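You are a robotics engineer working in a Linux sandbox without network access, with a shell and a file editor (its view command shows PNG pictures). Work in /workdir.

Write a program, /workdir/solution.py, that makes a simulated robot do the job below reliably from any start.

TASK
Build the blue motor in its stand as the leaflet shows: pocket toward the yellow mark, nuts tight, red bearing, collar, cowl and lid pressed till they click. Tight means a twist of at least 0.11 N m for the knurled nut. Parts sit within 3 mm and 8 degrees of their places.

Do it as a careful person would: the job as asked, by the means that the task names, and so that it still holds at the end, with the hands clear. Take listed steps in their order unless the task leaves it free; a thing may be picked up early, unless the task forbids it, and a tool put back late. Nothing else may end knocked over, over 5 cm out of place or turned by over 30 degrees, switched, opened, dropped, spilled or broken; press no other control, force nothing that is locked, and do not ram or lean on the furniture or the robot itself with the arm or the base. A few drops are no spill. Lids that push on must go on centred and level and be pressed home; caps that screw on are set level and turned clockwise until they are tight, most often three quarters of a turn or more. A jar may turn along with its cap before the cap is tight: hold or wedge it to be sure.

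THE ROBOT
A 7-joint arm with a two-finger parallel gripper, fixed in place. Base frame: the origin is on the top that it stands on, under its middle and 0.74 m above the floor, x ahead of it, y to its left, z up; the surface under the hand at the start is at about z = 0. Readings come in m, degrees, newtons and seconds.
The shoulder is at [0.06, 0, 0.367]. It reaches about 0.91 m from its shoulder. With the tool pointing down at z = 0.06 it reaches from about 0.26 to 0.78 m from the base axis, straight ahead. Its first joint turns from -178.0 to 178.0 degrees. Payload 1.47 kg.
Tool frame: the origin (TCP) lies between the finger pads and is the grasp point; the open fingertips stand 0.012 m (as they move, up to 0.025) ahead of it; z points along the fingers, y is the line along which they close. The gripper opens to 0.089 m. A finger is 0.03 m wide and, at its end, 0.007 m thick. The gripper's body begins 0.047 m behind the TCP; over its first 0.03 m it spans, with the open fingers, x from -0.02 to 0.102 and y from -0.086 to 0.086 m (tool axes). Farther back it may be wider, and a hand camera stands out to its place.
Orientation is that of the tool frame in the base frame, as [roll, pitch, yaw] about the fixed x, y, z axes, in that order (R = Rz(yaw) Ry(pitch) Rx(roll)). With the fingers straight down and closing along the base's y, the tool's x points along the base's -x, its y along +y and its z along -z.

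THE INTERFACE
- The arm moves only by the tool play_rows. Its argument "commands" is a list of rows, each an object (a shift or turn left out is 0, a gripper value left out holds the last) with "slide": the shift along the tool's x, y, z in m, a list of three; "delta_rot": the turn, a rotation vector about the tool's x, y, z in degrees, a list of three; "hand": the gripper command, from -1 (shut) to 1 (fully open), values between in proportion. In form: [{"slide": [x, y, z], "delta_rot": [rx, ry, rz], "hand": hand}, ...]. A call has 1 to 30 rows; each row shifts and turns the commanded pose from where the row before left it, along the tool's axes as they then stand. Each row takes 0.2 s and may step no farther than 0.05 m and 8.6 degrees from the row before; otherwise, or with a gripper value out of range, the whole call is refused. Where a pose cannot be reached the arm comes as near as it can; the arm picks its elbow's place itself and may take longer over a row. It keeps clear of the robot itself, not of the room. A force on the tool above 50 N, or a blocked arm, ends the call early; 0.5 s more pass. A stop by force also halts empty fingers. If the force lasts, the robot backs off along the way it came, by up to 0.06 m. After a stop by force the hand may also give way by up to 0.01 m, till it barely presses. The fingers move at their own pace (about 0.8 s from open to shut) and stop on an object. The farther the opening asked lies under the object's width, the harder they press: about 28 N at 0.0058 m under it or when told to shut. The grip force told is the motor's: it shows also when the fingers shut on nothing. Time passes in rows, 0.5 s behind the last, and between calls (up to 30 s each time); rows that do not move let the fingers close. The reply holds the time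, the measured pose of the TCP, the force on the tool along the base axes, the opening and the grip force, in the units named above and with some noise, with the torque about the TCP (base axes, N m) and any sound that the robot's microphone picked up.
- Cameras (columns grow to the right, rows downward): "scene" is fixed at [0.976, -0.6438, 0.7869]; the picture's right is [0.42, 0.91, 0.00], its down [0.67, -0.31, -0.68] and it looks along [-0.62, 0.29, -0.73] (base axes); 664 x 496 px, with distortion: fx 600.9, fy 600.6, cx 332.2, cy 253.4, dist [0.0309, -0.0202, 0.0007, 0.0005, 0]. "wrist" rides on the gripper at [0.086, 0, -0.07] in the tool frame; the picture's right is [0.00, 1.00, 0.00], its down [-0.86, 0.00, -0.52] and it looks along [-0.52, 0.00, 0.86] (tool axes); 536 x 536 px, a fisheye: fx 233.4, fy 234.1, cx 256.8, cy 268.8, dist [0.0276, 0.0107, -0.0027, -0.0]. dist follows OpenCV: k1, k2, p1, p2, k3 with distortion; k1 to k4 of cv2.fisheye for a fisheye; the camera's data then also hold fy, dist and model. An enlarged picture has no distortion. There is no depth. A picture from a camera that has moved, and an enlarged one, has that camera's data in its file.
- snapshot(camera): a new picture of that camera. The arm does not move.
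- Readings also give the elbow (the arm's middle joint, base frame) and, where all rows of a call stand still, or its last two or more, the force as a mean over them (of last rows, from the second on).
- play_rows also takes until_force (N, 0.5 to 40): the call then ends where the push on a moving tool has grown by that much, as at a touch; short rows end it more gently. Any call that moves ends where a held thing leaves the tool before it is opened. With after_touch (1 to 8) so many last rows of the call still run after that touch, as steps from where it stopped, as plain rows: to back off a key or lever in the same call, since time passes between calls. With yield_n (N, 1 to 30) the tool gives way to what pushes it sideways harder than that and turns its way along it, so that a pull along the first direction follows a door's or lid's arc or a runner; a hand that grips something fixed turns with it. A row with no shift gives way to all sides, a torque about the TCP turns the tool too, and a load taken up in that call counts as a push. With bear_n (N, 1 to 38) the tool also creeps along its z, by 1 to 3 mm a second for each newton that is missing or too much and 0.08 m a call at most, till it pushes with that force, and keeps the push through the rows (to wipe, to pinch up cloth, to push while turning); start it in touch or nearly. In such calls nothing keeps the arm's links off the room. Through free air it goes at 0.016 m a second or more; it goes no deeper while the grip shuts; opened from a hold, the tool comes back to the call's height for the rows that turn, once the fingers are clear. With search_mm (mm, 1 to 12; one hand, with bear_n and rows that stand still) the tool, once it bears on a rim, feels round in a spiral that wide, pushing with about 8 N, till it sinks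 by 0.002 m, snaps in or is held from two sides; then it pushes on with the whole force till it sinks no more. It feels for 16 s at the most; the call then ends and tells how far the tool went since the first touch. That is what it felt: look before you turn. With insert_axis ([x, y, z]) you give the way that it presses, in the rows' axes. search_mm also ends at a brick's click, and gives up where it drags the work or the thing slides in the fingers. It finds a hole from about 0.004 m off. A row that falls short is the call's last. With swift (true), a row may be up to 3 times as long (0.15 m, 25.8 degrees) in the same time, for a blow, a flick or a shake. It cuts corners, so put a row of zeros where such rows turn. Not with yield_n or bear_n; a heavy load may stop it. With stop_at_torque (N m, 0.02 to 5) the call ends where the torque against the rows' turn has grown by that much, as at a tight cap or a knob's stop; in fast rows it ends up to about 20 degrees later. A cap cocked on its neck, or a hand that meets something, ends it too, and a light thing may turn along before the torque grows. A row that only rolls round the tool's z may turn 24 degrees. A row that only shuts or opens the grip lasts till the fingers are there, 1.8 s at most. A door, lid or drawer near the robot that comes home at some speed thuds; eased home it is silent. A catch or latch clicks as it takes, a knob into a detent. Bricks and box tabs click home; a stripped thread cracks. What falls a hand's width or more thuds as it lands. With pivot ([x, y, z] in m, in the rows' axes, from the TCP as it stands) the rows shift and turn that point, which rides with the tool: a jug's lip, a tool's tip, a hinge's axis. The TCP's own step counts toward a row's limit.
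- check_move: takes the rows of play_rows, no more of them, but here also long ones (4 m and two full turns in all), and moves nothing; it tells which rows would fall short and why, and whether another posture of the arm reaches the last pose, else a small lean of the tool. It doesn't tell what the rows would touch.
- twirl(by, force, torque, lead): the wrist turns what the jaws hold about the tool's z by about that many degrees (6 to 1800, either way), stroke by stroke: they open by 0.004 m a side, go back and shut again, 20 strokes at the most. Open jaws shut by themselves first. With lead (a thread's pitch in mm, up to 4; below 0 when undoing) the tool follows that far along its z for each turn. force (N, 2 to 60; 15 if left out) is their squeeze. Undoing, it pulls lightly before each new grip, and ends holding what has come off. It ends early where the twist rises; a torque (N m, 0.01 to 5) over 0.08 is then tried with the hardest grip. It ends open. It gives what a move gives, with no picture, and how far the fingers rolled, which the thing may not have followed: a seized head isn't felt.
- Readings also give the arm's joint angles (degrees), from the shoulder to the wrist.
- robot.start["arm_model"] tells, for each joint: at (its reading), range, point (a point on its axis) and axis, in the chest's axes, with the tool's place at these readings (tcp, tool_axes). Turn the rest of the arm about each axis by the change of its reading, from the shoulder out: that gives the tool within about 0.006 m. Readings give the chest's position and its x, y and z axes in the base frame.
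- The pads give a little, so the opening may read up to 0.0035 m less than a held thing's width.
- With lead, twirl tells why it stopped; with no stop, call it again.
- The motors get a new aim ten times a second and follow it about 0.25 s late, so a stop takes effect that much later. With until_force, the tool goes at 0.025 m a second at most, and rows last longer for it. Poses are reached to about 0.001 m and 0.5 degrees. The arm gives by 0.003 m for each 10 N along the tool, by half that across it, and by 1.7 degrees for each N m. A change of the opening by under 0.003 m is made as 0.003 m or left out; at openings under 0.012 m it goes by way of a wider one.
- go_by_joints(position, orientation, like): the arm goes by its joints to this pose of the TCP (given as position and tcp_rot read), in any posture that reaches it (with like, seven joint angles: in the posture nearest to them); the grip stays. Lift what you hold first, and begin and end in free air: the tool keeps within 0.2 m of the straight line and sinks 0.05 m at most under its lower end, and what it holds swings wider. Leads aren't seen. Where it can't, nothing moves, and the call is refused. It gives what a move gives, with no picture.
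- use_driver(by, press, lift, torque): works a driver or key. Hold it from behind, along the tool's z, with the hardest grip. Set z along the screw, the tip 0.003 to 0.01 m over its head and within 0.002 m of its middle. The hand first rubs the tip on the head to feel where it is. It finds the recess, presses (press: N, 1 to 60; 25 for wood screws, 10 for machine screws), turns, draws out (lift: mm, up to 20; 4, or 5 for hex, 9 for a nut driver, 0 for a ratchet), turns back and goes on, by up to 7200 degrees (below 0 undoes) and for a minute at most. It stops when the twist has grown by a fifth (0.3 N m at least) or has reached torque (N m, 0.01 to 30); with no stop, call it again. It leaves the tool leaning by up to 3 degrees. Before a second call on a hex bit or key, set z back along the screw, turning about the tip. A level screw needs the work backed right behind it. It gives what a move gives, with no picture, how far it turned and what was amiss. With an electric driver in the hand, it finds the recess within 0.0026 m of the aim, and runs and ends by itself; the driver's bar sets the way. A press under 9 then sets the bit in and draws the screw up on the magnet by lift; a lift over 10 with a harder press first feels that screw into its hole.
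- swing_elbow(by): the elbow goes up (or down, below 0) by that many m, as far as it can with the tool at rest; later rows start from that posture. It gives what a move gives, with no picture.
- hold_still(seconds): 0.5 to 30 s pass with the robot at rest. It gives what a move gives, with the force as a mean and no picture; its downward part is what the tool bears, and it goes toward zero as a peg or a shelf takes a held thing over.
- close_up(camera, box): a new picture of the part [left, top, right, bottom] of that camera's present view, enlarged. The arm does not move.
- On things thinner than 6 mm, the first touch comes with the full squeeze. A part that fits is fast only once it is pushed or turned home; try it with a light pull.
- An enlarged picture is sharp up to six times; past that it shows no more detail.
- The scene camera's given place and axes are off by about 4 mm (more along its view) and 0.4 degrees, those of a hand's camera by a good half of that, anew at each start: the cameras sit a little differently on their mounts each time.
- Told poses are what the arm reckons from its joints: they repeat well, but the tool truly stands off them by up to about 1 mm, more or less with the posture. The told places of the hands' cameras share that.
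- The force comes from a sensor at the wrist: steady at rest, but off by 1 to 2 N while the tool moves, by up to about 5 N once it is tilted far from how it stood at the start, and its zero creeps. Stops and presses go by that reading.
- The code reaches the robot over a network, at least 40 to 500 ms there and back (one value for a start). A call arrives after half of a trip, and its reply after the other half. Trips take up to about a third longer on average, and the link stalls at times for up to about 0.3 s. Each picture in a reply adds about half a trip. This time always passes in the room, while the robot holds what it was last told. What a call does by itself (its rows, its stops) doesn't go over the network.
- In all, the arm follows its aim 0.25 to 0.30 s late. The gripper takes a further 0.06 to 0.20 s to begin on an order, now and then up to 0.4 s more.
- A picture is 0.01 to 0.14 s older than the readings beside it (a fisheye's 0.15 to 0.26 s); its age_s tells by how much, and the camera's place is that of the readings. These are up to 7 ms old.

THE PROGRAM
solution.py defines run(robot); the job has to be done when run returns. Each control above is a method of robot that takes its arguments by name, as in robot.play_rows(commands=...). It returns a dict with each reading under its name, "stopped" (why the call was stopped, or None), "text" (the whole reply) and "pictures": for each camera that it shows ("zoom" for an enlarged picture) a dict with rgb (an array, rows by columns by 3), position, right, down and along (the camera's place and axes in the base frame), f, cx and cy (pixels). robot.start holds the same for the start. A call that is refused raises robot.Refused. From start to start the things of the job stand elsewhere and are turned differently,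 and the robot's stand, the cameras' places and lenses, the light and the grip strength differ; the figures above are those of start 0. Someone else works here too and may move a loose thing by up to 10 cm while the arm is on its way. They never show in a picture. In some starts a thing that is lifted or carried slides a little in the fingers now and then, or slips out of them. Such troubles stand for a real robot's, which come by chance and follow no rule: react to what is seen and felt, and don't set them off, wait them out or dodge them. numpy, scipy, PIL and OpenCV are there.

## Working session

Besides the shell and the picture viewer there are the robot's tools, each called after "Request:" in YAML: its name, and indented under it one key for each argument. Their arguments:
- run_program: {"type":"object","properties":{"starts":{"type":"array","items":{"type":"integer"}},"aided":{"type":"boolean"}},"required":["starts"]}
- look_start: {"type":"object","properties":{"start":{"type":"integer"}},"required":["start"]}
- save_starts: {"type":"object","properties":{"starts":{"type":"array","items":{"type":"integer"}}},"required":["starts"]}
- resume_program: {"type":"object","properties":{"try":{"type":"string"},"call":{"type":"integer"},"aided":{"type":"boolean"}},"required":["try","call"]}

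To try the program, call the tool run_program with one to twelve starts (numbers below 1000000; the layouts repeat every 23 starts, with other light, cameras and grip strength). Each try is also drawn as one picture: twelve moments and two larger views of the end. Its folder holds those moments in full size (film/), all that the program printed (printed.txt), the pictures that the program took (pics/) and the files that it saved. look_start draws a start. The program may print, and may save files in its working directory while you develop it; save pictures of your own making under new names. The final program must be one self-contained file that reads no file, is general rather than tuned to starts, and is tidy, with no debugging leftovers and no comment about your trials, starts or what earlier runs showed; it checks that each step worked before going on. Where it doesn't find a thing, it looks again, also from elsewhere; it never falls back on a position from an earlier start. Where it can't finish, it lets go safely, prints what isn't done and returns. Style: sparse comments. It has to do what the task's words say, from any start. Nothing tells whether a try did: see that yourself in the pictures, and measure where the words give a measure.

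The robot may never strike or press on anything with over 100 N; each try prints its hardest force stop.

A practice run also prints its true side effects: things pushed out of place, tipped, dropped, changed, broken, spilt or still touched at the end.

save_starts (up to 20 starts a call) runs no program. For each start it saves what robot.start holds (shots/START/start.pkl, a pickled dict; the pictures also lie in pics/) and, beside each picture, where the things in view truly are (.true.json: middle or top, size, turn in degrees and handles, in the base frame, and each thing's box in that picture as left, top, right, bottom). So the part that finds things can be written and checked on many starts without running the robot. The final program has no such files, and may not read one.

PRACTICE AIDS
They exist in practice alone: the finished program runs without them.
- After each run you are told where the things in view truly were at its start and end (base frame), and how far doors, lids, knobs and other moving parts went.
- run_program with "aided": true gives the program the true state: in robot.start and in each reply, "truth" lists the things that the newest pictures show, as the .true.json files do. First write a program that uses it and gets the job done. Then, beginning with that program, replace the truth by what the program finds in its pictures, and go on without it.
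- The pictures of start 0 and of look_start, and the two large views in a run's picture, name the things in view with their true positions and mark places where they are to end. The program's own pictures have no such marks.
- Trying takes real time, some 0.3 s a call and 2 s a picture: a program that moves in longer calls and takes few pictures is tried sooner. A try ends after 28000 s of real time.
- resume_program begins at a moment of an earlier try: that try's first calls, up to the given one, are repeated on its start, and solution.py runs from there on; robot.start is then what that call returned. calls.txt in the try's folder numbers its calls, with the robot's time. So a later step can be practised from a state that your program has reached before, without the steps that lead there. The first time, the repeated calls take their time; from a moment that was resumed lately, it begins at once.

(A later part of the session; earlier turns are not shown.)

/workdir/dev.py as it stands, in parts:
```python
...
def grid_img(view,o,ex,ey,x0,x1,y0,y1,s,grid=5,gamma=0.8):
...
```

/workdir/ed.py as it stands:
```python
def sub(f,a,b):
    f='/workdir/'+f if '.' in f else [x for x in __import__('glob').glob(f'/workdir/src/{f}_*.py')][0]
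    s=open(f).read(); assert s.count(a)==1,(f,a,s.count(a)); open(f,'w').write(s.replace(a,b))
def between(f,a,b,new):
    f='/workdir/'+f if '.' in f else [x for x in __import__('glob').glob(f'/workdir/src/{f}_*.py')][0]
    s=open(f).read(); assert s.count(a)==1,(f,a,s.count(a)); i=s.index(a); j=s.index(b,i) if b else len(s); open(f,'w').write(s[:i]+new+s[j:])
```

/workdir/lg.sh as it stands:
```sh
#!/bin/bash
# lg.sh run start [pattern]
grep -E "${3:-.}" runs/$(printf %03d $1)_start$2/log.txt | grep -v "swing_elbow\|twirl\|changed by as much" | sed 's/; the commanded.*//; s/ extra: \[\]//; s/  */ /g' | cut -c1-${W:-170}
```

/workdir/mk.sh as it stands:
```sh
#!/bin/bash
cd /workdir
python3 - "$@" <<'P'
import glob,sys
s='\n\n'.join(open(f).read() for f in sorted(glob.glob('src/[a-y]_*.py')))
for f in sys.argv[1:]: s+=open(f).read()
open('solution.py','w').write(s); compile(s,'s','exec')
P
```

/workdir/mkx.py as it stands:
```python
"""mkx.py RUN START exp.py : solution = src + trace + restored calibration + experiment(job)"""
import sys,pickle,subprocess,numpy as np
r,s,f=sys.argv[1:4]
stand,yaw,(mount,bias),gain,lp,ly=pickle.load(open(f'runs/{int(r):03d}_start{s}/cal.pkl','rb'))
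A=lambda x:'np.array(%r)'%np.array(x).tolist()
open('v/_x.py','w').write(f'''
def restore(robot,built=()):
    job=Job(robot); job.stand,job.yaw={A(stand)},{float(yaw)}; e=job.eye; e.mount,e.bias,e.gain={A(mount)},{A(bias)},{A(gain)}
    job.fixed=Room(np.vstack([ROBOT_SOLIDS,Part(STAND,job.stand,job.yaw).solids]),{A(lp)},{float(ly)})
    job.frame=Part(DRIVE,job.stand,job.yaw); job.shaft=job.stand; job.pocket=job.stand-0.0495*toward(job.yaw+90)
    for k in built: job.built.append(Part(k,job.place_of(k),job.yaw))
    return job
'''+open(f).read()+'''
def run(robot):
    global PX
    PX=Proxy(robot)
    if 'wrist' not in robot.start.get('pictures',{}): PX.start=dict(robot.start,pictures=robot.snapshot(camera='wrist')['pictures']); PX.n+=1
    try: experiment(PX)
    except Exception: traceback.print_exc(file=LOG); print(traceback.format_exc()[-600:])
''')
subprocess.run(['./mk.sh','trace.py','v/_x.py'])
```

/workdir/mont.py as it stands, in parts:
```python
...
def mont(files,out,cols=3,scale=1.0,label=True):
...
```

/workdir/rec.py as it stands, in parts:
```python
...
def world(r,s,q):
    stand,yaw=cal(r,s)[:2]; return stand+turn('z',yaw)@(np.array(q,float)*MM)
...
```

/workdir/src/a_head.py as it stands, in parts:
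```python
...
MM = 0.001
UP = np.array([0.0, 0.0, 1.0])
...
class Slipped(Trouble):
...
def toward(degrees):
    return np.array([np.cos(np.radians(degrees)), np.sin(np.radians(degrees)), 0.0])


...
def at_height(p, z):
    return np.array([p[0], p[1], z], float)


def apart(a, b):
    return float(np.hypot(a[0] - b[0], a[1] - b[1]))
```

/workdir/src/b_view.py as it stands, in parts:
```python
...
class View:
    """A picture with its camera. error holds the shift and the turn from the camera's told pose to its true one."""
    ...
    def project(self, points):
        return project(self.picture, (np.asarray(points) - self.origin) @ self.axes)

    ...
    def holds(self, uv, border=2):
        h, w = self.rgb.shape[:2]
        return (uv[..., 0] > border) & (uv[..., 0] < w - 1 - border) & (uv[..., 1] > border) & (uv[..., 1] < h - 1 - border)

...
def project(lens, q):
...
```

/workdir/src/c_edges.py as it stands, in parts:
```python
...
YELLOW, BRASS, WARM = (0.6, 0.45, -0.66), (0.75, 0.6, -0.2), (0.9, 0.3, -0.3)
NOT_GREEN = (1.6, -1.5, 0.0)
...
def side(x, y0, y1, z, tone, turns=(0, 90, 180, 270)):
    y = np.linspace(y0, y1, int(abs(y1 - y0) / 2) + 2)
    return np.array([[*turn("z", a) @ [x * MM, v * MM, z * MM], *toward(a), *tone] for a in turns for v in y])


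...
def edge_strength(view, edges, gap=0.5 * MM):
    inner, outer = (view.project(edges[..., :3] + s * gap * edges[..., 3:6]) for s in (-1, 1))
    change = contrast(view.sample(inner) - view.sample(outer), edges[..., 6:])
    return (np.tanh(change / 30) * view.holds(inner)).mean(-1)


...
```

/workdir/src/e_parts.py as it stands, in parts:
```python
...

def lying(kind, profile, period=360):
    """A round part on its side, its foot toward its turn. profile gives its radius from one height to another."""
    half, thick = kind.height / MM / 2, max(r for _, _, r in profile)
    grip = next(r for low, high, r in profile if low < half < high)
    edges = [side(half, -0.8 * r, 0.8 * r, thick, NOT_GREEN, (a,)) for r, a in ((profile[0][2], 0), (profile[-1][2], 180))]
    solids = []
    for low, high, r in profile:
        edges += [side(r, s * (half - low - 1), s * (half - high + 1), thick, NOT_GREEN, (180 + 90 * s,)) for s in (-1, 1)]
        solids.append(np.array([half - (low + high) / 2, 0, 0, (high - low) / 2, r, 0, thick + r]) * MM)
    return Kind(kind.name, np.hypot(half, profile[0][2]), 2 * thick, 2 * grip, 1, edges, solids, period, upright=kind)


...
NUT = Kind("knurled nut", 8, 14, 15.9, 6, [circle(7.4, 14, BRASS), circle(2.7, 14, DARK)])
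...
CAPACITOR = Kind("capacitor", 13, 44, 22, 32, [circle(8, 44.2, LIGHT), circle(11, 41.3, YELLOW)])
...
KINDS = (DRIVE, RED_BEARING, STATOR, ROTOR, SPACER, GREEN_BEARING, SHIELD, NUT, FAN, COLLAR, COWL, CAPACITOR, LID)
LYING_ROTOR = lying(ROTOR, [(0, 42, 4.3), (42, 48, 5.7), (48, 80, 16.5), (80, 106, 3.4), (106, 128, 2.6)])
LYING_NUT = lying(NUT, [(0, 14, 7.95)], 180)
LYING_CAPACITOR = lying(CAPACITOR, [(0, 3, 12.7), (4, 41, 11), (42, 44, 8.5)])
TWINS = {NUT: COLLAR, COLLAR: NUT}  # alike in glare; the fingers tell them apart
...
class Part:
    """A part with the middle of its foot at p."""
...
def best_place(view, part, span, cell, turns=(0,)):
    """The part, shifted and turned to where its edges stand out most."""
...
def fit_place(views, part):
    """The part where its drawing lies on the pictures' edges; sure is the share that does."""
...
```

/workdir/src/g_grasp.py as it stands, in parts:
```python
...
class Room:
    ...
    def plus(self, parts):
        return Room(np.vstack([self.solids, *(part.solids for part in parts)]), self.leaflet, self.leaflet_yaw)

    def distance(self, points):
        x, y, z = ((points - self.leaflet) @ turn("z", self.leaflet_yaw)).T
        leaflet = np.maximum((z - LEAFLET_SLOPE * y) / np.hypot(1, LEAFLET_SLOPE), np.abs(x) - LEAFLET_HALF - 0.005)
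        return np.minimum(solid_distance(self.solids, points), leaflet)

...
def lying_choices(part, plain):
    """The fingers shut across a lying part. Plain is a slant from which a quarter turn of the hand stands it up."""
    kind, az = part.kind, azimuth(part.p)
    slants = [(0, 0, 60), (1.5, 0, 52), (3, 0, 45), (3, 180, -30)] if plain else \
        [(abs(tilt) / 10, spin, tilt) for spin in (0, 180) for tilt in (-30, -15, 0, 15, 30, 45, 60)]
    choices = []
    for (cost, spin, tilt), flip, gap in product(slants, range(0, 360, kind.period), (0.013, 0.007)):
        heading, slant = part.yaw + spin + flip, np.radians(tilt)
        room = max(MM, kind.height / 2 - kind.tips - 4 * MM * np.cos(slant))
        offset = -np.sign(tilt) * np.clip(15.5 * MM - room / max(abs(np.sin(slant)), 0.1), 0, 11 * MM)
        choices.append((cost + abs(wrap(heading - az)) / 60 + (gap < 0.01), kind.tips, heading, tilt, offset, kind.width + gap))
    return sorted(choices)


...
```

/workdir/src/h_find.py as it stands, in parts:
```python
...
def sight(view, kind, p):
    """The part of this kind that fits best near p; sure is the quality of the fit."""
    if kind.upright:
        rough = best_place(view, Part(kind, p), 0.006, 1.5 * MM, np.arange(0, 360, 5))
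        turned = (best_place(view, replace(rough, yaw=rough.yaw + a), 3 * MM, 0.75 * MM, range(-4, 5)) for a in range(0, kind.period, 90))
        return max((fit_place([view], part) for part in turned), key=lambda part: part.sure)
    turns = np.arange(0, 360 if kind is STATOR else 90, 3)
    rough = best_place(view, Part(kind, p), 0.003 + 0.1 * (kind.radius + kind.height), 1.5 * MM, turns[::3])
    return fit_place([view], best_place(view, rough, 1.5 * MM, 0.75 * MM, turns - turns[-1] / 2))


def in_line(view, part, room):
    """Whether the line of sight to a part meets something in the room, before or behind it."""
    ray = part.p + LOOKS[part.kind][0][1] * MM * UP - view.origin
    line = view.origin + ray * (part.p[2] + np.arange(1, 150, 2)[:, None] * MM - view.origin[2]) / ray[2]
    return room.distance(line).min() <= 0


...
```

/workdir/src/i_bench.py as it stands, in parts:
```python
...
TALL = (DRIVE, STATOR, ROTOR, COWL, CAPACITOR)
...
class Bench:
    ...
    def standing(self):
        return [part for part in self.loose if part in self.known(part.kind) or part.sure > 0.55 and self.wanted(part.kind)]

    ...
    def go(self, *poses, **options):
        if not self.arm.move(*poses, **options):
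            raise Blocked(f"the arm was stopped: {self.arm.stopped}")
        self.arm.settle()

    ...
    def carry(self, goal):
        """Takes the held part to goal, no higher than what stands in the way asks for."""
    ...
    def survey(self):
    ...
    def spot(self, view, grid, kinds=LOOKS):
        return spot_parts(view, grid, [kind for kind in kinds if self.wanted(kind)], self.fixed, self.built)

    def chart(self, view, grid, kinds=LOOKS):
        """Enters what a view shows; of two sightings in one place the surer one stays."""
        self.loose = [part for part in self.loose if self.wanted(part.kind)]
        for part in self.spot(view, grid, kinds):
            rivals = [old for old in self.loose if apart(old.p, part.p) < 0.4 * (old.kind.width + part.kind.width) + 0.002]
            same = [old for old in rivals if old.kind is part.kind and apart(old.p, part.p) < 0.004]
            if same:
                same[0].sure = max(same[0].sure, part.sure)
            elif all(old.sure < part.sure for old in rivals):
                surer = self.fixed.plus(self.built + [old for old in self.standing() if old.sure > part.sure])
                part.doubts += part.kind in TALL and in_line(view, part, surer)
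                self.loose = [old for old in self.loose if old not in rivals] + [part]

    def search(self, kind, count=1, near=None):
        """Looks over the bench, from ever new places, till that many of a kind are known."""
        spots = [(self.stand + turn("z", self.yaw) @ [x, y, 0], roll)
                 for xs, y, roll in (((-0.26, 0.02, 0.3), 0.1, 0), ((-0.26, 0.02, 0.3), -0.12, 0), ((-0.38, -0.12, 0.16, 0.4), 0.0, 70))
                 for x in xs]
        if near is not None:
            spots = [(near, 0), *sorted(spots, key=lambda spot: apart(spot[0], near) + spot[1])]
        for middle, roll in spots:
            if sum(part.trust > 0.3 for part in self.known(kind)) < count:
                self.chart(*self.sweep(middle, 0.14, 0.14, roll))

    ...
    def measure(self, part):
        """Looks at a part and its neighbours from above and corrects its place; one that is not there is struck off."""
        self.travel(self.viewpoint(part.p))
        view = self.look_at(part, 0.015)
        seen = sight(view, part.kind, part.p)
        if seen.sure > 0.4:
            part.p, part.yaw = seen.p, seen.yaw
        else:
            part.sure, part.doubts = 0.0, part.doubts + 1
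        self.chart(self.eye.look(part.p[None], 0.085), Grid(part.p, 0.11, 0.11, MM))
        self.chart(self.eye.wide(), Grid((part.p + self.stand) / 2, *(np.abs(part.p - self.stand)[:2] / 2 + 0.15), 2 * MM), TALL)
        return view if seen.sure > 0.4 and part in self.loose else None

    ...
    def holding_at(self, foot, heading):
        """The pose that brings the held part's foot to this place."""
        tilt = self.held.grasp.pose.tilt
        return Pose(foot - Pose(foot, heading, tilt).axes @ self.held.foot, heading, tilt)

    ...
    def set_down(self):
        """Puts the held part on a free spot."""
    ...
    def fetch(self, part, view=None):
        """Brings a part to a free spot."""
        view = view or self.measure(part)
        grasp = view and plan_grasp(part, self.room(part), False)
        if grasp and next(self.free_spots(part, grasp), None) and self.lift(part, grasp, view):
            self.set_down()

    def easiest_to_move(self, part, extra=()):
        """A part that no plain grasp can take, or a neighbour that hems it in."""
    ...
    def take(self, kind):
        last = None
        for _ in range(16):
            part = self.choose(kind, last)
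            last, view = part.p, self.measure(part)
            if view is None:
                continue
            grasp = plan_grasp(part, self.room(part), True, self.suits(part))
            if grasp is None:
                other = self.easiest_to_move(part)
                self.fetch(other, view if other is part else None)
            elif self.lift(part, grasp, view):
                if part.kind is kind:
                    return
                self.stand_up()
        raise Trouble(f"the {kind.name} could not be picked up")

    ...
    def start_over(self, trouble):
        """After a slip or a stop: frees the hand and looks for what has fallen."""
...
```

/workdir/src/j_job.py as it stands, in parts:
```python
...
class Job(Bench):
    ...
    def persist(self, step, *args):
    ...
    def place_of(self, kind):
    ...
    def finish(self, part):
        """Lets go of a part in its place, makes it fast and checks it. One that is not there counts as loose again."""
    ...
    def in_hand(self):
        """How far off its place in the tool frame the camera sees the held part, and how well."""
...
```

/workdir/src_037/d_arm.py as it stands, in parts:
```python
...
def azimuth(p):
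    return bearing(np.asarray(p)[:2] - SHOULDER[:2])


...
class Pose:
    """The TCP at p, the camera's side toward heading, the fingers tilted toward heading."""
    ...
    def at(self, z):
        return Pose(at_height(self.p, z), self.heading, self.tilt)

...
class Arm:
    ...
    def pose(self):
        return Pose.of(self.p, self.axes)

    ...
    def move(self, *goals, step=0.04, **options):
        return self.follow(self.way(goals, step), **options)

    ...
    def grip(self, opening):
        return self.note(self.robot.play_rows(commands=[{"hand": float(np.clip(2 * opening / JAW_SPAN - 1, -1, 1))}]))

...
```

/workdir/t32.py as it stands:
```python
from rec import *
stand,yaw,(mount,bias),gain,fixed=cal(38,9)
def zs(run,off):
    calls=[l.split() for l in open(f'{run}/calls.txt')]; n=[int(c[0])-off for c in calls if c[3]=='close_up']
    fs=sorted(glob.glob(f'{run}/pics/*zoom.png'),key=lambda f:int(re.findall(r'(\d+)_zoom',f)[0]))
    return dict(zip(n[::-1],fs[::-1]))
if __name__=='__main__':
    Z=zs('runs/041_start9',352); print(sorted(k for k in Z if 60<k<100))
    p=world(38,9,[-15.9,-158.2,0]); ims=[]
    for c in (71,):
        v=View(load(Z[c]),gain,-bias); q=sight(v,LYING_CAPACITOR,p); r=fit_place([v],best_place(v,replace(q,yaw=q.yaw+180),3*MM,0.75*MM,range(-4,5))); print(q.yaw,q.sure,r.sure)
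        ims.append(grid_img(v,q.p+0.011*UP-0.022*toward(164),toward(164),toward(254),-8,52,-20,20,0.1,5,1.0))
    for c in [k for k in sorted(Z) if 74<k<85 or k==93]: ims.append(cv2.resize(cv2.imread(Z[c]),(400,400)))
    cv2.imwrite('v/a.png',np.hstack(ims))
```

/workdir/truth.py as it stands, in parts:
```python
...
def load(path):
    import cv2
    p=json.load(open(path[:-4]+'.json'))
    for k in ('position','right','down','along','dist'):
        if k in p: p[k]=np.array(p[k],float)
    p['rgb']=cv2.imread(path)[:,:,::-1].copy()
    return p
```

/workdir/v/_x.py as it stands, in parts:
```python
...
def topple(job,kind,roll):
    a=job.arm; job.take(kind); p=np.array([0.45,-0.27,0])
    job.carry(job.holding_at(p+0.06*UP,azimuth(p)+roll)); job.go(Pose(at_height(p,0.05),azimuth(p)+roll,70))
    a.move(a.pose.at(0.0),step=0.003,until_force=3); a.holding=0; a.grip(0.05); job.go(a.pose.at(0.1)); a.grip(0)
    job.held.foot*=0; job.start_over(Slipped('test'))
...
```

View /workdir/v/a.png

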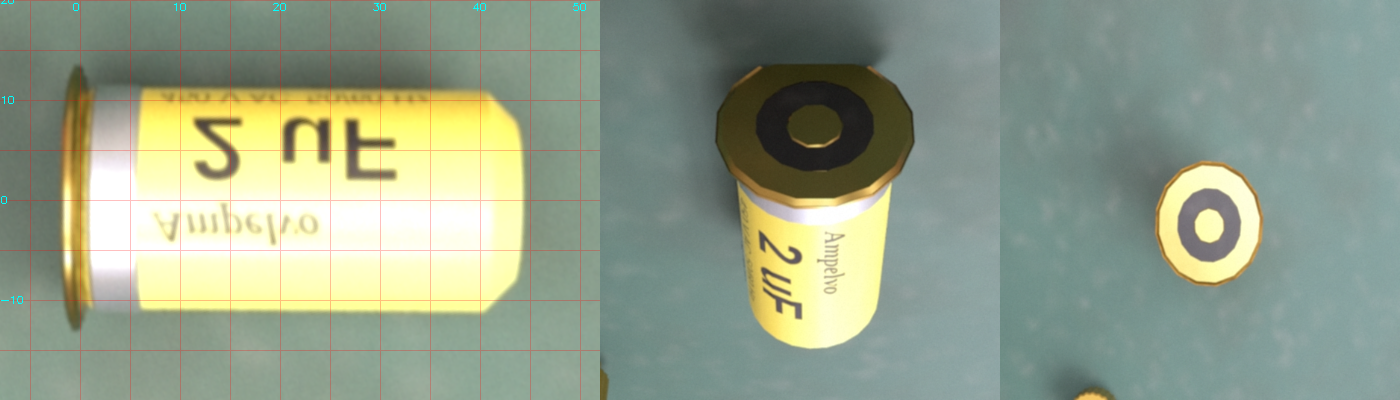

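```bash
cd /workdir && python3 - <<'P'
from ed import *
sub('e','def lying(kind, profile, period=360):','def lying(kind, profile, marks=(), period=360):')
sub('e','2 * grip, 1, edges, solids','2 * grip, 1, [*edges, *marks], solids')
sub('e','[(0, 14, 7.95)], 180','[(0, 14, 7.95)], period=180')
sub('e','[(0, 3, 12.7), (4, 41, 11), (42, 44, 8.5)])','[(0, 41, 11), (42, 44, 8.5)], [side(15.5, -7, 7, 21, YELLOW, (0, 0, 0))])')
sub('exp9.py','azimuth(p)+roll,70))','azimuth(p)+roll,60))')
P
cat >> t32.py <<'P'
    for c in (61,62,63,64):
        v=View(load(Z[c]),gain,-bias)
        if v.holds(v.project(p),20): q=sight(v,LYING_CAPACITOR,p); r=fit_place([v],best_place(v,replace(q,yaw=q.yaw+180),3*MM,0.75*MM,range(-4,5))); print(q.yaw,q.sure,r.sure)
P
python3 t32.py; cat > exp9.py <<'P'
def topple(job,kind,roll):
    a=job.arm; job.take(kind); p=np.array([0.45,-0.27,0])
    job.carry(job.holding_at(p+0.06*UP,azimuth(p)+roll)); job.go(Pose(at_height(p,0.05),azimuth(p)+roll,60))
    a.move(a.pose.at(0.027),step=0.003,until_force=3); a.holding=0; a.grip(0.05); job.go(a.pose.at(0.1)); a.grip(0)
    job.held.foot*=0; job.start_over(Slipped('test'))
def experiment(robot):
    job=restore(robot,KINDS[:4]); a=job.arm; job.fallen.add(CAPACITOR)
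    job.survey()
    job.persist(job.put_in,CAPACITOR); job.finish(job.built[-1])
    topple(job,NUT,-20); 
    job.loose=[p for p in job.loose if p.kind is not NUT or p.kind.upright]; job.built+=[Part(NUT,job.stand)]*3
    job.take(NUT); job.set_down()
P
python3 mkx.py 38 9 exp9.py
```

```text
[61, 62, 63, 64, 68, 71, 72, 79, 93, 94, 99]
344.4812640334906 0.8461538461538461 0.5054945054945055
344.360877014518 0.6923076923076923 0.4945054945054945
344.5412010022022 0.7802197802197802 0.5164835164835165
```

Request:
resume_program:
  try: "041_start9"
  call: 417
  aided: true

```text
start 9: the program ran to its end; ended at 1139 s after 474 calls; force stops 0; side effects: none; picture: runs/042_start9/film.png
truly, at the start (base frame, m): drive end shield middle [0.209, -0.246, 0.04], turned 144.0 degrees; blue motor stator middle [0.38, -0.263, 0.025], turned -180.0 degrees; cage rotor middle [0.471, -0.282, 0.064], turned 0.0 degrees; bearing spacer middle [0.637, -0.255, 0.004], turned -103.0 degrees; green sealed bearing middle [0.456, -0.209, 0.004], turned 103.0 degrees; fan end shield middle [0.766, -0.27, 0.009], turned 53.0 degrees; cooling fan middle [0.825, -0.042, 0.006], turned 162.0 degrees; little yellow capacitor middle [0.311, -0.146, 0.022], turned 3.0 degrees; red sealed bearing middle [0.49, 0.025, 0.004], turned -6.0 degrees; knurled nut middle [0.347, 0.06, 0.007], turned 54.0 degrees; knurled nut middle [0.495, -0.214, 0.007], turned 86.0 degrees; knurled nut middle [0.398, -0.106, 0.007], turned -119.0 degrees; knurled nut middle [0.606, -0.308, 0.007], turned 160.0 degrees; fan collar middle [0.548, -0.28, 0.004], turned -3.0 degrees; blue fan cowl middle [0.631, -0.183, 0.018], turned 176.0 degrees; pocket lid middle [0.399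, 0.003, 0.009], turned 43.0 degrees
truly, at the end (base frame, m): drive end shield middle [0.499, -0.125, 0.08], turned -180.0 degrees; blue motor stator middle [0.499, -0.141, 0.074], turned 0.0 degrees; cage rotor middle [0.499, -0.125, 0.074], turned 39.0 degrees; bearing spacer middle [0.637, -0.255, 0.004], turned -103.0 degrees; green sealed bearing middle [0.38, -0.17, 0.004], turned 103.0 degrees; fan end shield middle [0.766, -0.27, 0.009], turned 53.0 degrees; cooling fan middle [0.825, -0.042, 0.006], turned 162.0 degrees; little yellow capacitor middle [0.499, -0.174, 0.075], turned -39.0 degrees; knurled nut middle [0.347, 0.06, 0.007], turned 54.0 degrees; knurled nut middle [0.421, -0.283, 0.007], turned -107.0 degrees; knurled nut middle [0.379, -0.11, 0.007], turned -120.0 degrees; knurled nut middle [0.606, -0.308, 0.007], turned 160.0 degrees; fan collar middle [0.548, -0.28, 0.004], turned -3.0 degrees; blue fan cowl middle [0.635, -0.171, 0.018], turned 179.0 degrees; pocket lid middle [0.399, 0.003, 0.009], turned 43.0 degrees; rotor rest middle [0.66, -0.065, 0.024], turned 0.0 degrees
! Slipped knurled nut [ -48.9 -145.   100.4]
Traceback (most recent call last):
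  File "solution.py", line 1648, in run
    try: experiment(PX)
         ~~~~~~~~~~^^^^
  File "solution.py", line 1642, in experiment
    job.take(NUT); job.set_down()
    ~~~~~~~~^^^^^
  File "solution.py", line 1249, in take
    raise Trouble(f"the {kind.name} could not be picked up")
<run_path>.Trouble: the knurled nut could not be picked up
```

```bash
cd /workdir && W=200 ./lg.sh 42 9 | grep -v "in hand\|sweep"
```

```text
[28] survey [ 499.6 -125.4 0. ] -0.1 mount [ 2.2 -0.6 -0.3 1.1 -0.1 2.2] [ 0.3 -1. 0. 0.5 -0.1 0. ] gain [1.05, 1.04, 0.96] green:0.84 knurl:0.79 knurl:0.73 knurl:0.60 lid:0.55 rotor:0.99 cowl:0.98 sp
[31] locate pocket [ -1.1 -48.3 49. ] yaw 0.0 q 0.99 
[36] measure capacitor LYING 344 [ -17.5 -157.8 0. ] 0.66 TRUE [ -16.3 -157.6 11. ] z[-0.004, 0.026] tilt90 yaw74.0
[48] lift capacitor [ -17.5 -157.8 0. ] cost 0.3 tilt 60 roll 19 w 21.6 [-17.1 -0. 25.1] 
[53] set_down [ -14.1 -150.2 0. ]
[58] measure capacitor [ -14.8 -150.5 0. ] 1.00 TRUE [ -14.3 -149.6 22. ] z[0.0, 0.044] tilt0 yaw18.0
[68] lift capacitor [ -14.8 -150.5 0. ] cost 0.0 tilt 0 roll 0 w 22.1 [-0.6 0. 58.1] 
[76] bear 5 yield_n foot [ -0.2 -48.7 52.6] w 22.1 [-0.65, -0.17, 1.51]
[81] locate capacitor [ -0.6 -48.8 53. ] yaw 0.0 q 1.00 TRUE [ -0.5 -48.6 75. ] z[0.053, 0.097] tilt0 yaw-39.0
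[81] DONE capacitor t 672 shaft [0. 0. 0.]
[86] measure knurled nut [-65.3 -90.7 0. ] 0.98 TRUE [-64.5 -90.7 7. ] z[0.0, 0.014] tilt0 yaw87.0
[95] lift knurled nut [-65.3 -90.7 0. ] cost 1.7 tilt 0 roll -80 w 16.1 [-0.2 0. 30.8] 
[101] TROUBLE Slipped('test') knurled nut [ -48.9 -145. 100.4]
[111] after TRUE [ -37.3 -154.6 8. ] z[-0.003, 0.019] tilt90 yaw-153.0
[116] measure knurled nut LYING 117 [ -37.9 -155.7 0. ] 0.71 TRUE [ -37.3 -154.6 8. ] z[-0.003, 0.019] tilt90 yaw-153.0 extra: [('knurl', 0.46, [126.0, 24.0])]
[129] lift knurled nut [ -38.1 -155.8 0. ] cost 3.5 tilt -30 roll -28 w 15.6 [12.2 0. 27.9] 
[134] set_down [ -74.8 -149.7 0. ]
[140] measure knurled nut [ -76.5 -150.2 0. ] 1.00 TRUE [ -78.3 -157.7 7. ] z[0.0, 0.014] tilt180 yaw-107.0
[147] lift FAIL knurled nut [ -76.5 -150.2 0. ] cost 0.0 tilt 0 roll 0 w 28.9 None 2TRUE [ -78.3 -157.7 7. ] z[0.0, 0.014] tilt180 yaw-107.0
[152] measure knurled nut [ -74.4 -151.1 0. ] 1.00 TRUE [ -78.3 -157.7 7. ] z[0.0, 0.014] tilt180 yaw-107.0 extra: [('knurl', 0.38, [-18.0, -59.0])]
[159] lift FAIL knurled nut [ -74.4 -151.1 0. ] cost 0.3 tilt 0 roll -20 w 28.9 None 2TRUE [ -78.3 -157.7 7. ] z[0.0, 0.014] tilt180 yaw-107.0
[164] measure knurled nut [ -74.4 -150.9 0. ] 1.00 TRUE [ -78.3 -157.7 7. ] z[0.0, 0.014] tilt180 yaw-107.0 extra: [('knurl', 0.38, [-18.0, -59.0])]
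[170] lift FAIL knurled nut [ -74.4 -150.9 0. ] cost 0.3 tilt 0 roll 20 w 28.9 None 2TRUE [ -78.3 -157.7 7. ] z[0.0, 0.014] tilt180 yaw-107.0
[175] measure knurled nut LYING 270 [127.9 27. 0. ] 0.46 TRUE [ 106.7 -182.4 7. ] z[0.0, 0.014] tilt0 yaw160.0 extra: [('knurl', 1.0, [-74.0, -151.0]), ('knurl', 0.38, [-18.0, -59.0])]
[181] measure cowl [131.1 -58.1 0. ] 0.99 TRUE [131.5 -57.3 18. ] z[0.0, 0.036] tilt0 yaw176.0 extra: [('knurl', 1.0, [-74.0, -151.0]), ('knurl', 0.38, [-18.0, -59.0])]
[193] lift cowl [131.1 -58. 0. ] cost 0.0 tilt 0 roll 0 w 56.7 [ 0.1 -0. 41.4] 
[198] set_down [135.2 -44.9 0. ]
[203] measure knurled nut LYING 270 [128.1 27.2 0. ] 0.46 TRUE [ 106.7 -182.4 7. ] z[0.0, 0.014] tilt0 yaw160.0 extra: [('knurl', 1.0, [-74.0, -151.0]), ('knurl', 0.38, [-18.0, -59.0])]
[208] measure cowl [135.1 -45.1 0. ] 1.00 TRUE [135.5 -44.3 18. ] z[0.0, 0.036] tilt0 yaw177.0 extra: [('knurl', 1.0, [-74.0, -151.0]), ('knurl', 0.38, [-18.0, -59.0]), ('knurl', 0.4, [191.0, 26.0])]
[217] lift cowl [135. -45.2 0. ] cost 0.0 tilt 0 roll 0 w 56.7 [-0.8 -0. 41.6] 
[222] set_down [135.6 -45.4 0. ]
[227] measure knurled nut LYING 270 [127.9 27.2 0. ] 0.46 TRUE [ 106.7 -182.4 7. ] z[0.0, 0.014] tilt0 yaw160.0 extra: [('knurl', 1.0, [-74.0, -151.0]), ('knurl', 0.38, [-18.0, -59.0]), ('knurl', 0.4,
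[232] measure cowl [135.6 -45.6 0. ] 1.00 TRUE [136.5 -45.3 18. ] z[0.0, 0.036] tilt0 yaw177.0 extra: [('knurl', 1.0, [-74.0, -151.0]), ('knurl', 0.38, [-18.0, -59.0]), ('knurl', 0.4, [191.0, 26.0])]
[241] lift cowl [135.6 -45.6 0. ] cost 0.0 tilt 0 roll 0 w 56.7 [ 0.1 -0. 41.7] 
[246] set_down [134.8 -45.2 0. ]
[251] measure knurled nut LYING 270 [127.9 27. 0. ] 0.46 TRUE [ 106.7 -182.4 7. ] z[0.0, 0.014] tilt0 yaw160.0 extra: [('knurl', 1.0, [-74.0, -151.0]), ('knurl', 0.38, [-18.0, -59.0]), ('knurl', 0.4, 
[256] measure cowl [134.7 -45.5 0. ] 1.00 TRUE [135.5 -45.3 18. ] z[0.0, 0.036] tilt0 yaw178.0 extra: [('knurl', 1.0, [-74.0, -151.0]), ('knurl', 0.38, [-18.0, -59.0]), ('knurl', 0.4, [191.0, 26.0])]
[265] lift cowl [134.7 -45.5 0. ] cost 0.0 tilt 0 roll 0 w 56.7 [-0.5 -0. 40.9] 
[270] set_down [135.4 -45. 0. ]
[275] measure knurled nut LYING 270 [128. 27.2 0. ] 0.46 TRUE [ 106.7 -182.4 7. ] z[0.0, 0.014] tilt0 yaw160.0 extra: [('knurl', 1.0, [-74.0, -151.0]), ('knurl', 0.38, [-18.0, -59.0]), ('knurl', 0.4, 
[280] measure cowl [135.5 -45.5 0. ] 1.00 TRUE [136.5 -45.3 18. ] z[0.0, 0.036] tilt0 yaw178.0 extra: [('knurl', 1.0, [-74.0, -151.0]), ('knurl', 0.38, [-18.0, -59.0]), ('knurl', 0.4, [191.0, 26.0])]
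[289] lift cowl [135.6 -45.5 0. ] cost 0.0 tilt 0 roll 0 w 56.7 [-0.2 0. 41.8] 
[294] set_down [135.5 -45.4 0. ]
[299] measure knurled nut LYING 270 [128. 27.2 0. ] 0.46 TRUE [ 106.7 -182.4 7. ] z[0.0, 0.014] tilt0 yaw160.0 extra: [('knurl', 1.0, [-74.0, -151.0]), ('knurl', 0.38, [-18.0, -59.0]), ('knurl', 0.4, 
[304] measure cowl [135.5 -45.8 0. ] 1.00 TRUE [136.5 -45.3 18. ] z[0.0, 0.036] tilt0 yaw178.0 extra: [('knurl', 1.0, [-74.0, -151.0]), ('knurl', 0.38, [-18.0, -59.0]), ('knurl', 0.4, [191.0, 26.0])]
[316] lift cowl [135.6 -45.7 0. ] cost 0.0 tilt 0 roll 0 w 56.7 [-0.4 0. 41.9] 
[321] set_down [135.5 -45.1 0. ]
[326] measure knurled nut LYING 270 [127.8 27.2 0. ] 0.46 TRUE [ 106.7 -182.4 7. ] z[0.0, 0.014] tilt0 yaw160.0 extra: [('knurl', 1.0, [-74.0, -151.0]), ('knurl', 0.38, [-18.0, -59.0]), ('knurl', 0.4,
[331] measure cowl [135.3 -45.4 0. ] 1.00 TRUE [135.5 -44.3 18. ] z[0.0, 0.036] tilt0 yaw178.0 extra: [('knurl', 1.0, [-74.0, -151.0]), ('knurl', 0.38, [-18.0, -59.0]), ('knurl', 0.41, [191.0, 26.0])]
[340] lift cowl [135.3 -45.4 0. ] cost 0.0 tilt 0 roll 0 w 56.7 [ 0.3 -0. 41.8] 
[345] set_down [135.3 -45.5 0. ]
[350] measure knurled nut LYING 270 [128.1 27.3 0. ] 0.46 TRUE [ 106.7 -182.4 7. ] z[0.0, 0.014] tilt0 yaw160.0 extra: [('knurl', 1.0, [-74.0, -151.0]), ('knurl', 0.38, [-18.0, -59.0]), ('knurl', 0.41
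[355] measure cowl [134.5 -45.5 0. ] 1.00 TRUE [135.5 -45.3 18. ] z[0.0, 0.036] tilt0 yaw178.0 extra: [('knurl', 1.0, [-74.0, -151.0]), ('knurl', 0.38, [-18.0, -59.0]), ('knurl', 0.41, [191.0, 26.0])]
[366] lift cowl [134.5 -45.5 0. ] cost 0.0 tilt 0 roll 0 w 56.7 [-0.8 -0. 41.7] 
[371] set_down [136. -45.4 0. ]
[376] measure knurled nut LYING 270 [127.8 27.2 0. ] 0.46 TRUE [ 106.7 -182.4 7. ] z[0.0, 0.014] tilt0 yaw160.0 extra: [('knurl', 1.0, [-74.0, -151.0]), ('knurl', 0.38, [-18.0, -59.0]), ('knurl', 0.41
[381] measure cowl [136.2 -45.9 0. ] 1.00 TRUE [136.5 -45.3 18. ] z[0.0, 0.036] tilt0 yaw178.0 extra: [('knurl', 1.0, [-74.0, -151.0]), ('knurl', 0.38, [-18.0, -59.0]), ('knurl', 0.41, [191.0, 26.0])]
[391] lift cowl [136.2 -45.9 0. ] cost 0.0 tilt 0 roll 0 w 56.7 [ 0.1 -0. 41.7] 
[396] set_down [135.1 -45.1 0. ]
[401] measure knurled nut LYING 270 [128.1 27.2 0. ] 0.46 TRUE [ 106.7 -182.4 7. ] z[0.0, 0.014] tilt0 yaw160.0 extra: [('knurl', 1.0, [-74.0, -151.0]), ('knurl', 0.38, [-18.0, -59.0]), ('knurl', 0.41
[406] measure cowl [134.8 -45.5 0. ] 1.00 TRUE [135.5 -45.3 18. ] z[0.0, 0.036] tilt0 yaw178.0 extra: [('knurl', 1.0, [-74.0, -151.0]), ('knurl', 0.38, [-18.0, -59.0]), ('knurl', 0.41, [191.0, 26.0])]
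[418] lift cowl [134.8 -45.4 0. ] cost 0.0 tilt 0 roll 0 w 56.7 [ 0.1 0. 41.9] 
[423] set_down [135.1 -44.9 0. ]
[428] measure knurled nut LYING 270 [128.1 26.9 0. ] 0.46 TRUE [ 106.7 -182.4 7. ] z[0.0, 0.014] tilt0 yaw160.0 extra: [('knurl', 1.0, [-74.0, -151.0]), ('knurl', 0.38, [-18.0, -59.0]), ('knurl', 0.41
[433] measure cowl [134.8 -45.4 0. ] 1.00 TRUE [135.5 -44.3 18. ] z[0.0, 0.036] tilt0 yaw178.0 extra: [('knurl', 1.0, [-74.0, -151.0]), ('knurl', 0.38, [-18.0, -59.0]), ('knurl', 0.41, [191.0, 26.0])]
[445] lift cowl [134.8 -45.4 0. ] cost 0.0 tilt 0 roll 0 w 56.7 [ 0. -0. 41.5] 
[450] set_down [135.3 -45.5 0. ]
[455] measure knurled nut LYING 270 [128. 27. 0.] 0.46 TRUE [ 106.7 -182.4 7. ] z[0.0, 0.014] tilt0 yaw160.0 extra: [('knurl', 1.0, [-74.0, -151.0]), ('knurl', 0.38, [-18.0, -59.0]), ('knurl', 0.41, [
[460] measure cowl [134.6 -45.3 0. ] 1.00 TRUE [135.5 -44.3 18. ] z[0.0, 0.036] tilt0 yaw178.0 extra: [('knurl', 1.0, [-74.0, -151.0]), ('knurl', 0.38, [-18.0, -59.0]), ('knurl', 0.41, [191.0, 26.0])]
[469] lift cowl [134.6 -45.2 0. ] cost 0.0 tilt 0 roll 0 w 56.7 [-0.3 -0. 41.5] 
[474] set_down [135. -45.7 0. ]
Traceback (most recent call last):
 File "solution.py", line 1648, in run
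 try: experiment(PX)
 ~~~~~~~~~~^^^^
 File "solution.py", line 1642, in experiment
 job.take(NUT); job.set_down()
 ~~~~~~~~^^^^^
 File "solution.py", line 1249, in take
 raise Trouble(f"the {kind.name} could not be picked up")
<run_path>.Trouble: the knurled nut could not be picked up
```

```bash
cd /workdir && cat > t33.py <<'P'
from t32 import *
Z=zs('runs/042_start9',417); ks=[k for k in sorted(Z) if 112<k<148]; print(ks)
mont([cv2.imread(Z[k]) for k in ks if k not in (115,139)],'v/a.png',4,0.55)
P
python3 t33.py
```

```text
[114, 115, 123, 138, 139, 147]
```

View /workdir/v/a.png

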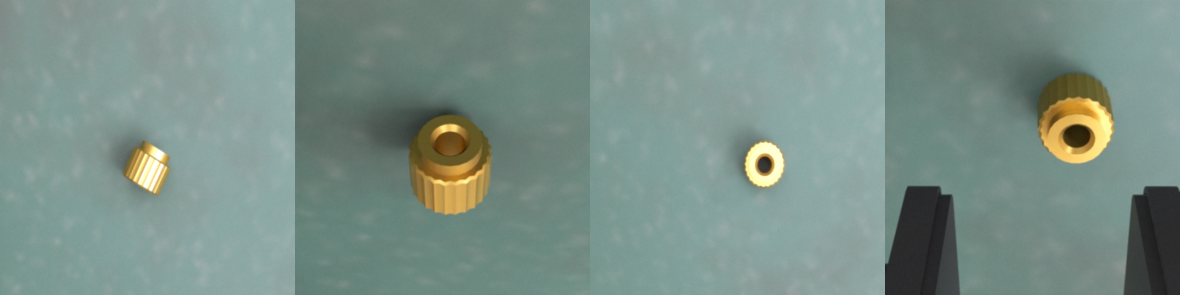

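```bash
cd /workdir && python3 - <<'P'
from ed import *
sub('e','[(0, 14, 7.95)], period=180','[(0, 4, 5.9), (4, 14, 7.95)], [side(3, s * 6.3, s * 7.6, 8, NOT_GREEN, (0, 0)) for s in (-1, 1)]')
sub('e','def lying(kind, profile, marks=(), period=360):','def lying(kind, profile, marks=()):')
sub('e','solids, period, upright=kind','solids, 360, upright=kind')
sub('g','''    for (cost, spin, tilt), flip, gap in product(slants, range(0, 360, kind.period), (0.013, 0.007)):
        heading, slant = part.yaw + spin + flip, np.radians(tilt)''','''    for (cost, spin, tilt), gap in product(slants, (0.013, 0.007)):
        heading, slant = part.yaw + spin, np.radians(tilt)''')
sub('h','for a in range(0, kind.period, 90))','for a in range(0, 360, 90))')
P
cat > t33.py <<'P'
from t32 import *
Z=zs('runs/042_start9',417); p=world(38,9,[-37.3,-154.6,0])
v=View(load(Z[114]),gain,-bias); q=sight(v,LYING_NUT,p); print(q.yaw)
cv2.imwrite('v/a.png',grid_img(v,q.p+0.008*UP+0.007*toward(q.yaw),-toward(q.yaw),toward(q.yaw+90),-5,20,-12,12,0.06,1,1.0))
for c in [k for k in Z if 100<k<124]:
    v=View(load(Z[c]),gain,-bias)
    if v.holds(v.project(p),20):
        q=sight(v,LYING_NUT,p); print(c,round(q.yaw),[round(fit_place([v],best_place(v,replace(q,yaw=q.yaw+a),3*MM,0.75*MM,range(-4,5))).sure,2) for a in (0,90,180,270)],[round(float(edge_strength(v,fit_place([v],best_place(v,replace(q,yaw=q.yaw+a),3*MM,0.75*MM,range(-4,5))).edges)),2) for a in (0,90,180,270)],round(sight(v,NUT,p).sure,2))
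P
python3 t33.py
```

```text
296.80172645184086Traceback (most recent call last):
  File "/workdir/t33.py", line 8, in <module>
    q=sight(v,LYING_NUT,p); print(c,round(q.yaw),[round(fit_place([v],best_place(v,replace(q,yaw=q.yaw+a),3*MM,0.75*MM,range(-4,5))).sure,2) for a in (0,90,180,270)],[round(float(edge_strength(v,fit_place([v],best_place(v,replace(q,yaw=q.yaw+a),3*MM,0.75*MM,range(-4,5))).edges)),2) for a in (0,90,180,270)],round(sight(v,NUT,p).sure,2))
                                                                                                                                                                             ~~~~~^^^^^^^^^^^^^^^^^^^^^^^^^^^^^^^^^^^^^^^^^^^^^^^^^^^^^^^^^^^^^^^^^^^^^^^^^^^^^^^^^^^^^^^^^^^^^^^^^^^^^
TypeError: only length-1 arrays can be converted to Python scalars
```

View /workdir/v/a.png

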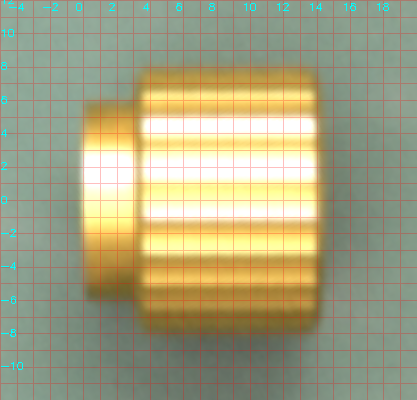

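```bash
cd /workdir && python3 - <<'P'
from ed import *
sub('e','[(0, 4, 5.9), (4, 14, 7.95)], [side(3, s * 6.3, s * 7.6, 8, NOT_GREEN, (0, 0)) for s in (-1, 1)]','[(0, 3.3, 5.9), (3.3, 14, 7.95)], [side(3.7, s * 6.5, s * 7.5, 8, NOT_GREEN, (0, 0)) for s in (-1, 1)]')
between('i','''        for part in self.spot(view, grid, kinds):
            rivals''','''    def search(''','''        for part in self.spot(view, grid, kinds):
            rivals = [old for old in self.loose if apart(old.p, part.p) < 0.4 * (old.kind.width + part.kind.width) + 0.002]
            same = [old for old in rivals if old.kind is part.kind and apart(old.p, part.p) < 0.004]
            if same:
                same[0].sure = max(same[0].sure, part.sure)
            elif all(old.trust < part.sure for old in rivals):
                surer = self.fixed.plus(self.built + [old for old in self.standing() if old.trust > part.sure])
                if surer.distance(part.p[None] + MM * UP)[0] > 0:
                    part.doubts += bool(part.kind in TALL or part.kind.upright) and in_line(view, part, surer)
                    self.loose = [old for old in self.loose if old not in rivals] + [part]

''')
between('i','''        if seen.sure > 0.4:
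            part.p''','''        self.chart(self.eye.look''','''        there = seen.sure > (0.55 if part.kind.upright else 0.4)
        if there:
            part.p, part.yaw = seen.p, seen.yaw
            part.sure = part.sure if seen.sure > 0.6 else min(part.sure, seen.sure)
        else:
            part.sure, part.doubts = 0.0, part.doubts + 1
''')
sub('i','return view if seen.sure > 0.4 and part in self.loose else None','return view if there and part in self.loose else None')
sub('i','''                other = self.easiest_to_move(part)
                self.fetch(other, view if other is part else None)''','''                other = self.easiest_to_move(part)
                part.doubts += other is not part
                self.fetch(other, view if other is part else None)''')
sub('t33.py',"[round(float(edge_strength(v,fit_place([v],best_place(v,replace(q,yaw=q.yaw+a),3*MM,0.75*MM,range(-4,5))).edges)),2) for a in (0,90,180,270)],","")
P
python3 t33.py; grep -h "\] measure " runs/038*/log.txt | grep -v MISS | sed 's/.*\] measure \([a-z ]*\) \[[^]]*\] \([0-9.]*\).*/\1 \2/' | sort | awk '{v=$NF; $NF=""; if(c[$0]++<3) s[$0]=s[$0]" "v} END{for(k in s) print k,s[k]}'
```

```text
297.14656990979677
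123 184 [0.53, 0.37, 0.32, 0.26] 0.23
115 297 [0.82, 0.5, 0.58, 0.45] 0.38
114 297 [0.89, 0.63, 0.68, 0.61] 0.42
110 297 [0.79, 0.47, 0.61, 0.45] 0.35
spacer   0.51 0.65 0.73
lid   0.69 0.81 0.85
stator   0.65 0.67 0.73
red bearing   0.95 0.96 0.96
knurled nut   0.71 0.82 0.82
capacitor   0.89 0.91 0.95
fan   0.66 0.83 0.84
cowl   0.98 0.99 0.99
fan end shield   0.96 0.96 0.97
green bearing   0.76 0.84 0.84
collar   0.71 1.00 1.00
drive end shield   0.63 0.91 0.91
rotor   0.62 0.82 0.91
```

```bash
cd /workdir && python3 - <<'P'
from ed import *
sub('i','part.doubts += other is not part','part.doubts += part.sure < 0.6')
P
cat > exp9.py <<'P'
def experiment(robot):
    job=restore(robot,KINDS[:4]); a=job.arm; job.fallen.add(NUT); job.built.append(Part(CAPACITOR,job.place_of(CAPACITOR)))
    job.survey()
    job.loose=[p for p in job.loose if p.kind is not NUT]; job.built+=[Part(NUT,job.stand)]*3
    job.take(NUT); job.in_hand(); job.set_down()
P
python3 mkx.py 38 9 exp9.py
```

```text
(no output)
```

Request:
resume_program:
  try: "042_start9"
  call: 528
  aided: true

```text
start 9: the program ran to its end; ended at 860 s after 154 calls; force stops 0; side effects: none; picture: runs/043_start9/film.png
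truly, at the start (base frame, m): drive end shield middle [0.209, -0.246, 0.04], turned 144.0 degrees; blue motor stator middle [0.38, -0.263, 0.025], turned -180.0 degrees; cage rotor middle [0.471, -0.282, 0.064], turned 0.0 degrees; bearing spacer middle [0.637, -0.255, 0.004], turned -103.0 degrees; green sealed bearing middle [0.456, -0.209, 0.004], turned 103.0 degrees; fan end shield middle [0.766, -0.27, 0.009], turned 53.0 degrees; cooling fan middle [0.825, -0.042, 0.006], turned 162.0 degrees; little yellow capacitor middle [0.311, -0.146, 0.022], turned 3.0 degrees; red sealed bearing middle [0.49, 0.025, 0.004], turned -6.0 degrees; knurled nut middle [0.347, 0.06, 0.007], turned 54.0 degrees; knurled nut middle [0.495, -0.214, 0.007], turned 86.0 degrees; knurled nut middle [0.398, -0.106, 0.007], turned -119.0 degrees; knurled nut middle [0.606, -0.308, 0.007], turned 160.0 degrees; fan collar middle [0.548, -0.28, 0.004], turned -3.0 degrees; blue fan cowl middle [0.631, -0.183, 0.018], turned 176.0 degrees; pocket lid middle [0.399, 0.003, 0.009], turned 43.0 degrees
truly, at the end (base frame, m): drive end shield middle [0.499, -0.125, 0.08], turned -180.0 degrees; blue motor stator middle [0.499, -0.141, 0.074], turned 0.0 degrees; cage rotor middle [0.499, -0.125, 0.074], turned 39.0 degrees; bearing spacer middle [0.637, -0.255, 0.004], turned -103.0 degrees; green sealed bearing middle [0.38, -0.17, 0.004], turned 103.0 degrees; fan end shield middle [0.766, -0.27, 0.009], turned 53.0 degrees; cooling fan middle [0.825, -0.042, 0.006], turned 162.0 degrees; little yellow capacitor middle [0.499, -0.174, 0.075], turned -39.0 degrees; knurled nut middle [0.347, 0.06, 0.007], turned 54.0 degrees; knurled nut middle [0.455, -0.304, 0.007], turned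 160.0 degrees; knurled nut middle [0.379, -0.11, 0.007], turned -120.0 degrees; knurled nut middle [0.606, -0.308, 0.007], turned 160.0 degrees; fan collar middle [0.548, -0.28, 0.004], turned -3.0 degrees; blue fan cowl middle [0.631, -0.183, 0.018], turned 176.0 degrees; pocket lid middle [0.399, 0.003, 0.009], turned 43.0 degrees; rotor rest middle [0.66, -0.065, 0.024], turned 0.0 degrees
```

```bash
cd /workdir && W=200 ./lg.sh 43 9 | grep -v "sweep" | head -20
```

```text
[107] survey [ 499.6 -125.4 0. ] -0.1 mount [ 2.2 -0.6 -0.3 1.1 -0.1 2.2] [ 0.3 -1. 0. 0.5 -0.1 0. ] gain [1.05, 1.04, 0.96] green:0.91 knurl:0.87 lid:0.61 knurl:0.77 rotor:1.00 colla:1.00 cowl:0.99 s
[112] measure knurled nut LYING 297 [ -38.2 -155.5 0. ] 0.76 TRUE [ -37.3 -154.6 8. ] z[-0.003, 0.019] tilt90 yaw-153.0 extra: [('knurl', 0.3, [20.0, -53.0])]
[123] lift knurled nut [ -38. -155.3 0. ] cost 9.4 tilt 45 roll -29 w 15.6 [-14.9 -0. 25.9] 
[128] set_down [ -45.3 -180. 0. ]
[134] measure knurled nut [ -44.4 -176.4 0. ] 1.00 TRUE [ -44.3 -175.7 7. ] z[0.0, 0.014] tilt0 yaw160.0
[147] lift knurled nut [ -44.4 -176.4 0. ] cost 0.0 tilt 0 roll 0 w 16.1 [-1. -0. 30.8] 
[149] in hand knurl d [-0.3 0.5 -0. ] q 0.97 [ -44.5 -176.3 -0. ] w 16.1 TRUE [ -44.3 -176.7 7. ] z[0.0, 0.014] tilt0 yaw160.0
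[154] set_down [ -44.6 -179.7 0. ]
```

```bash
cd /workdir && ./mk.sh trace.py && cp -r src src_044
```

```text
(no output)
```

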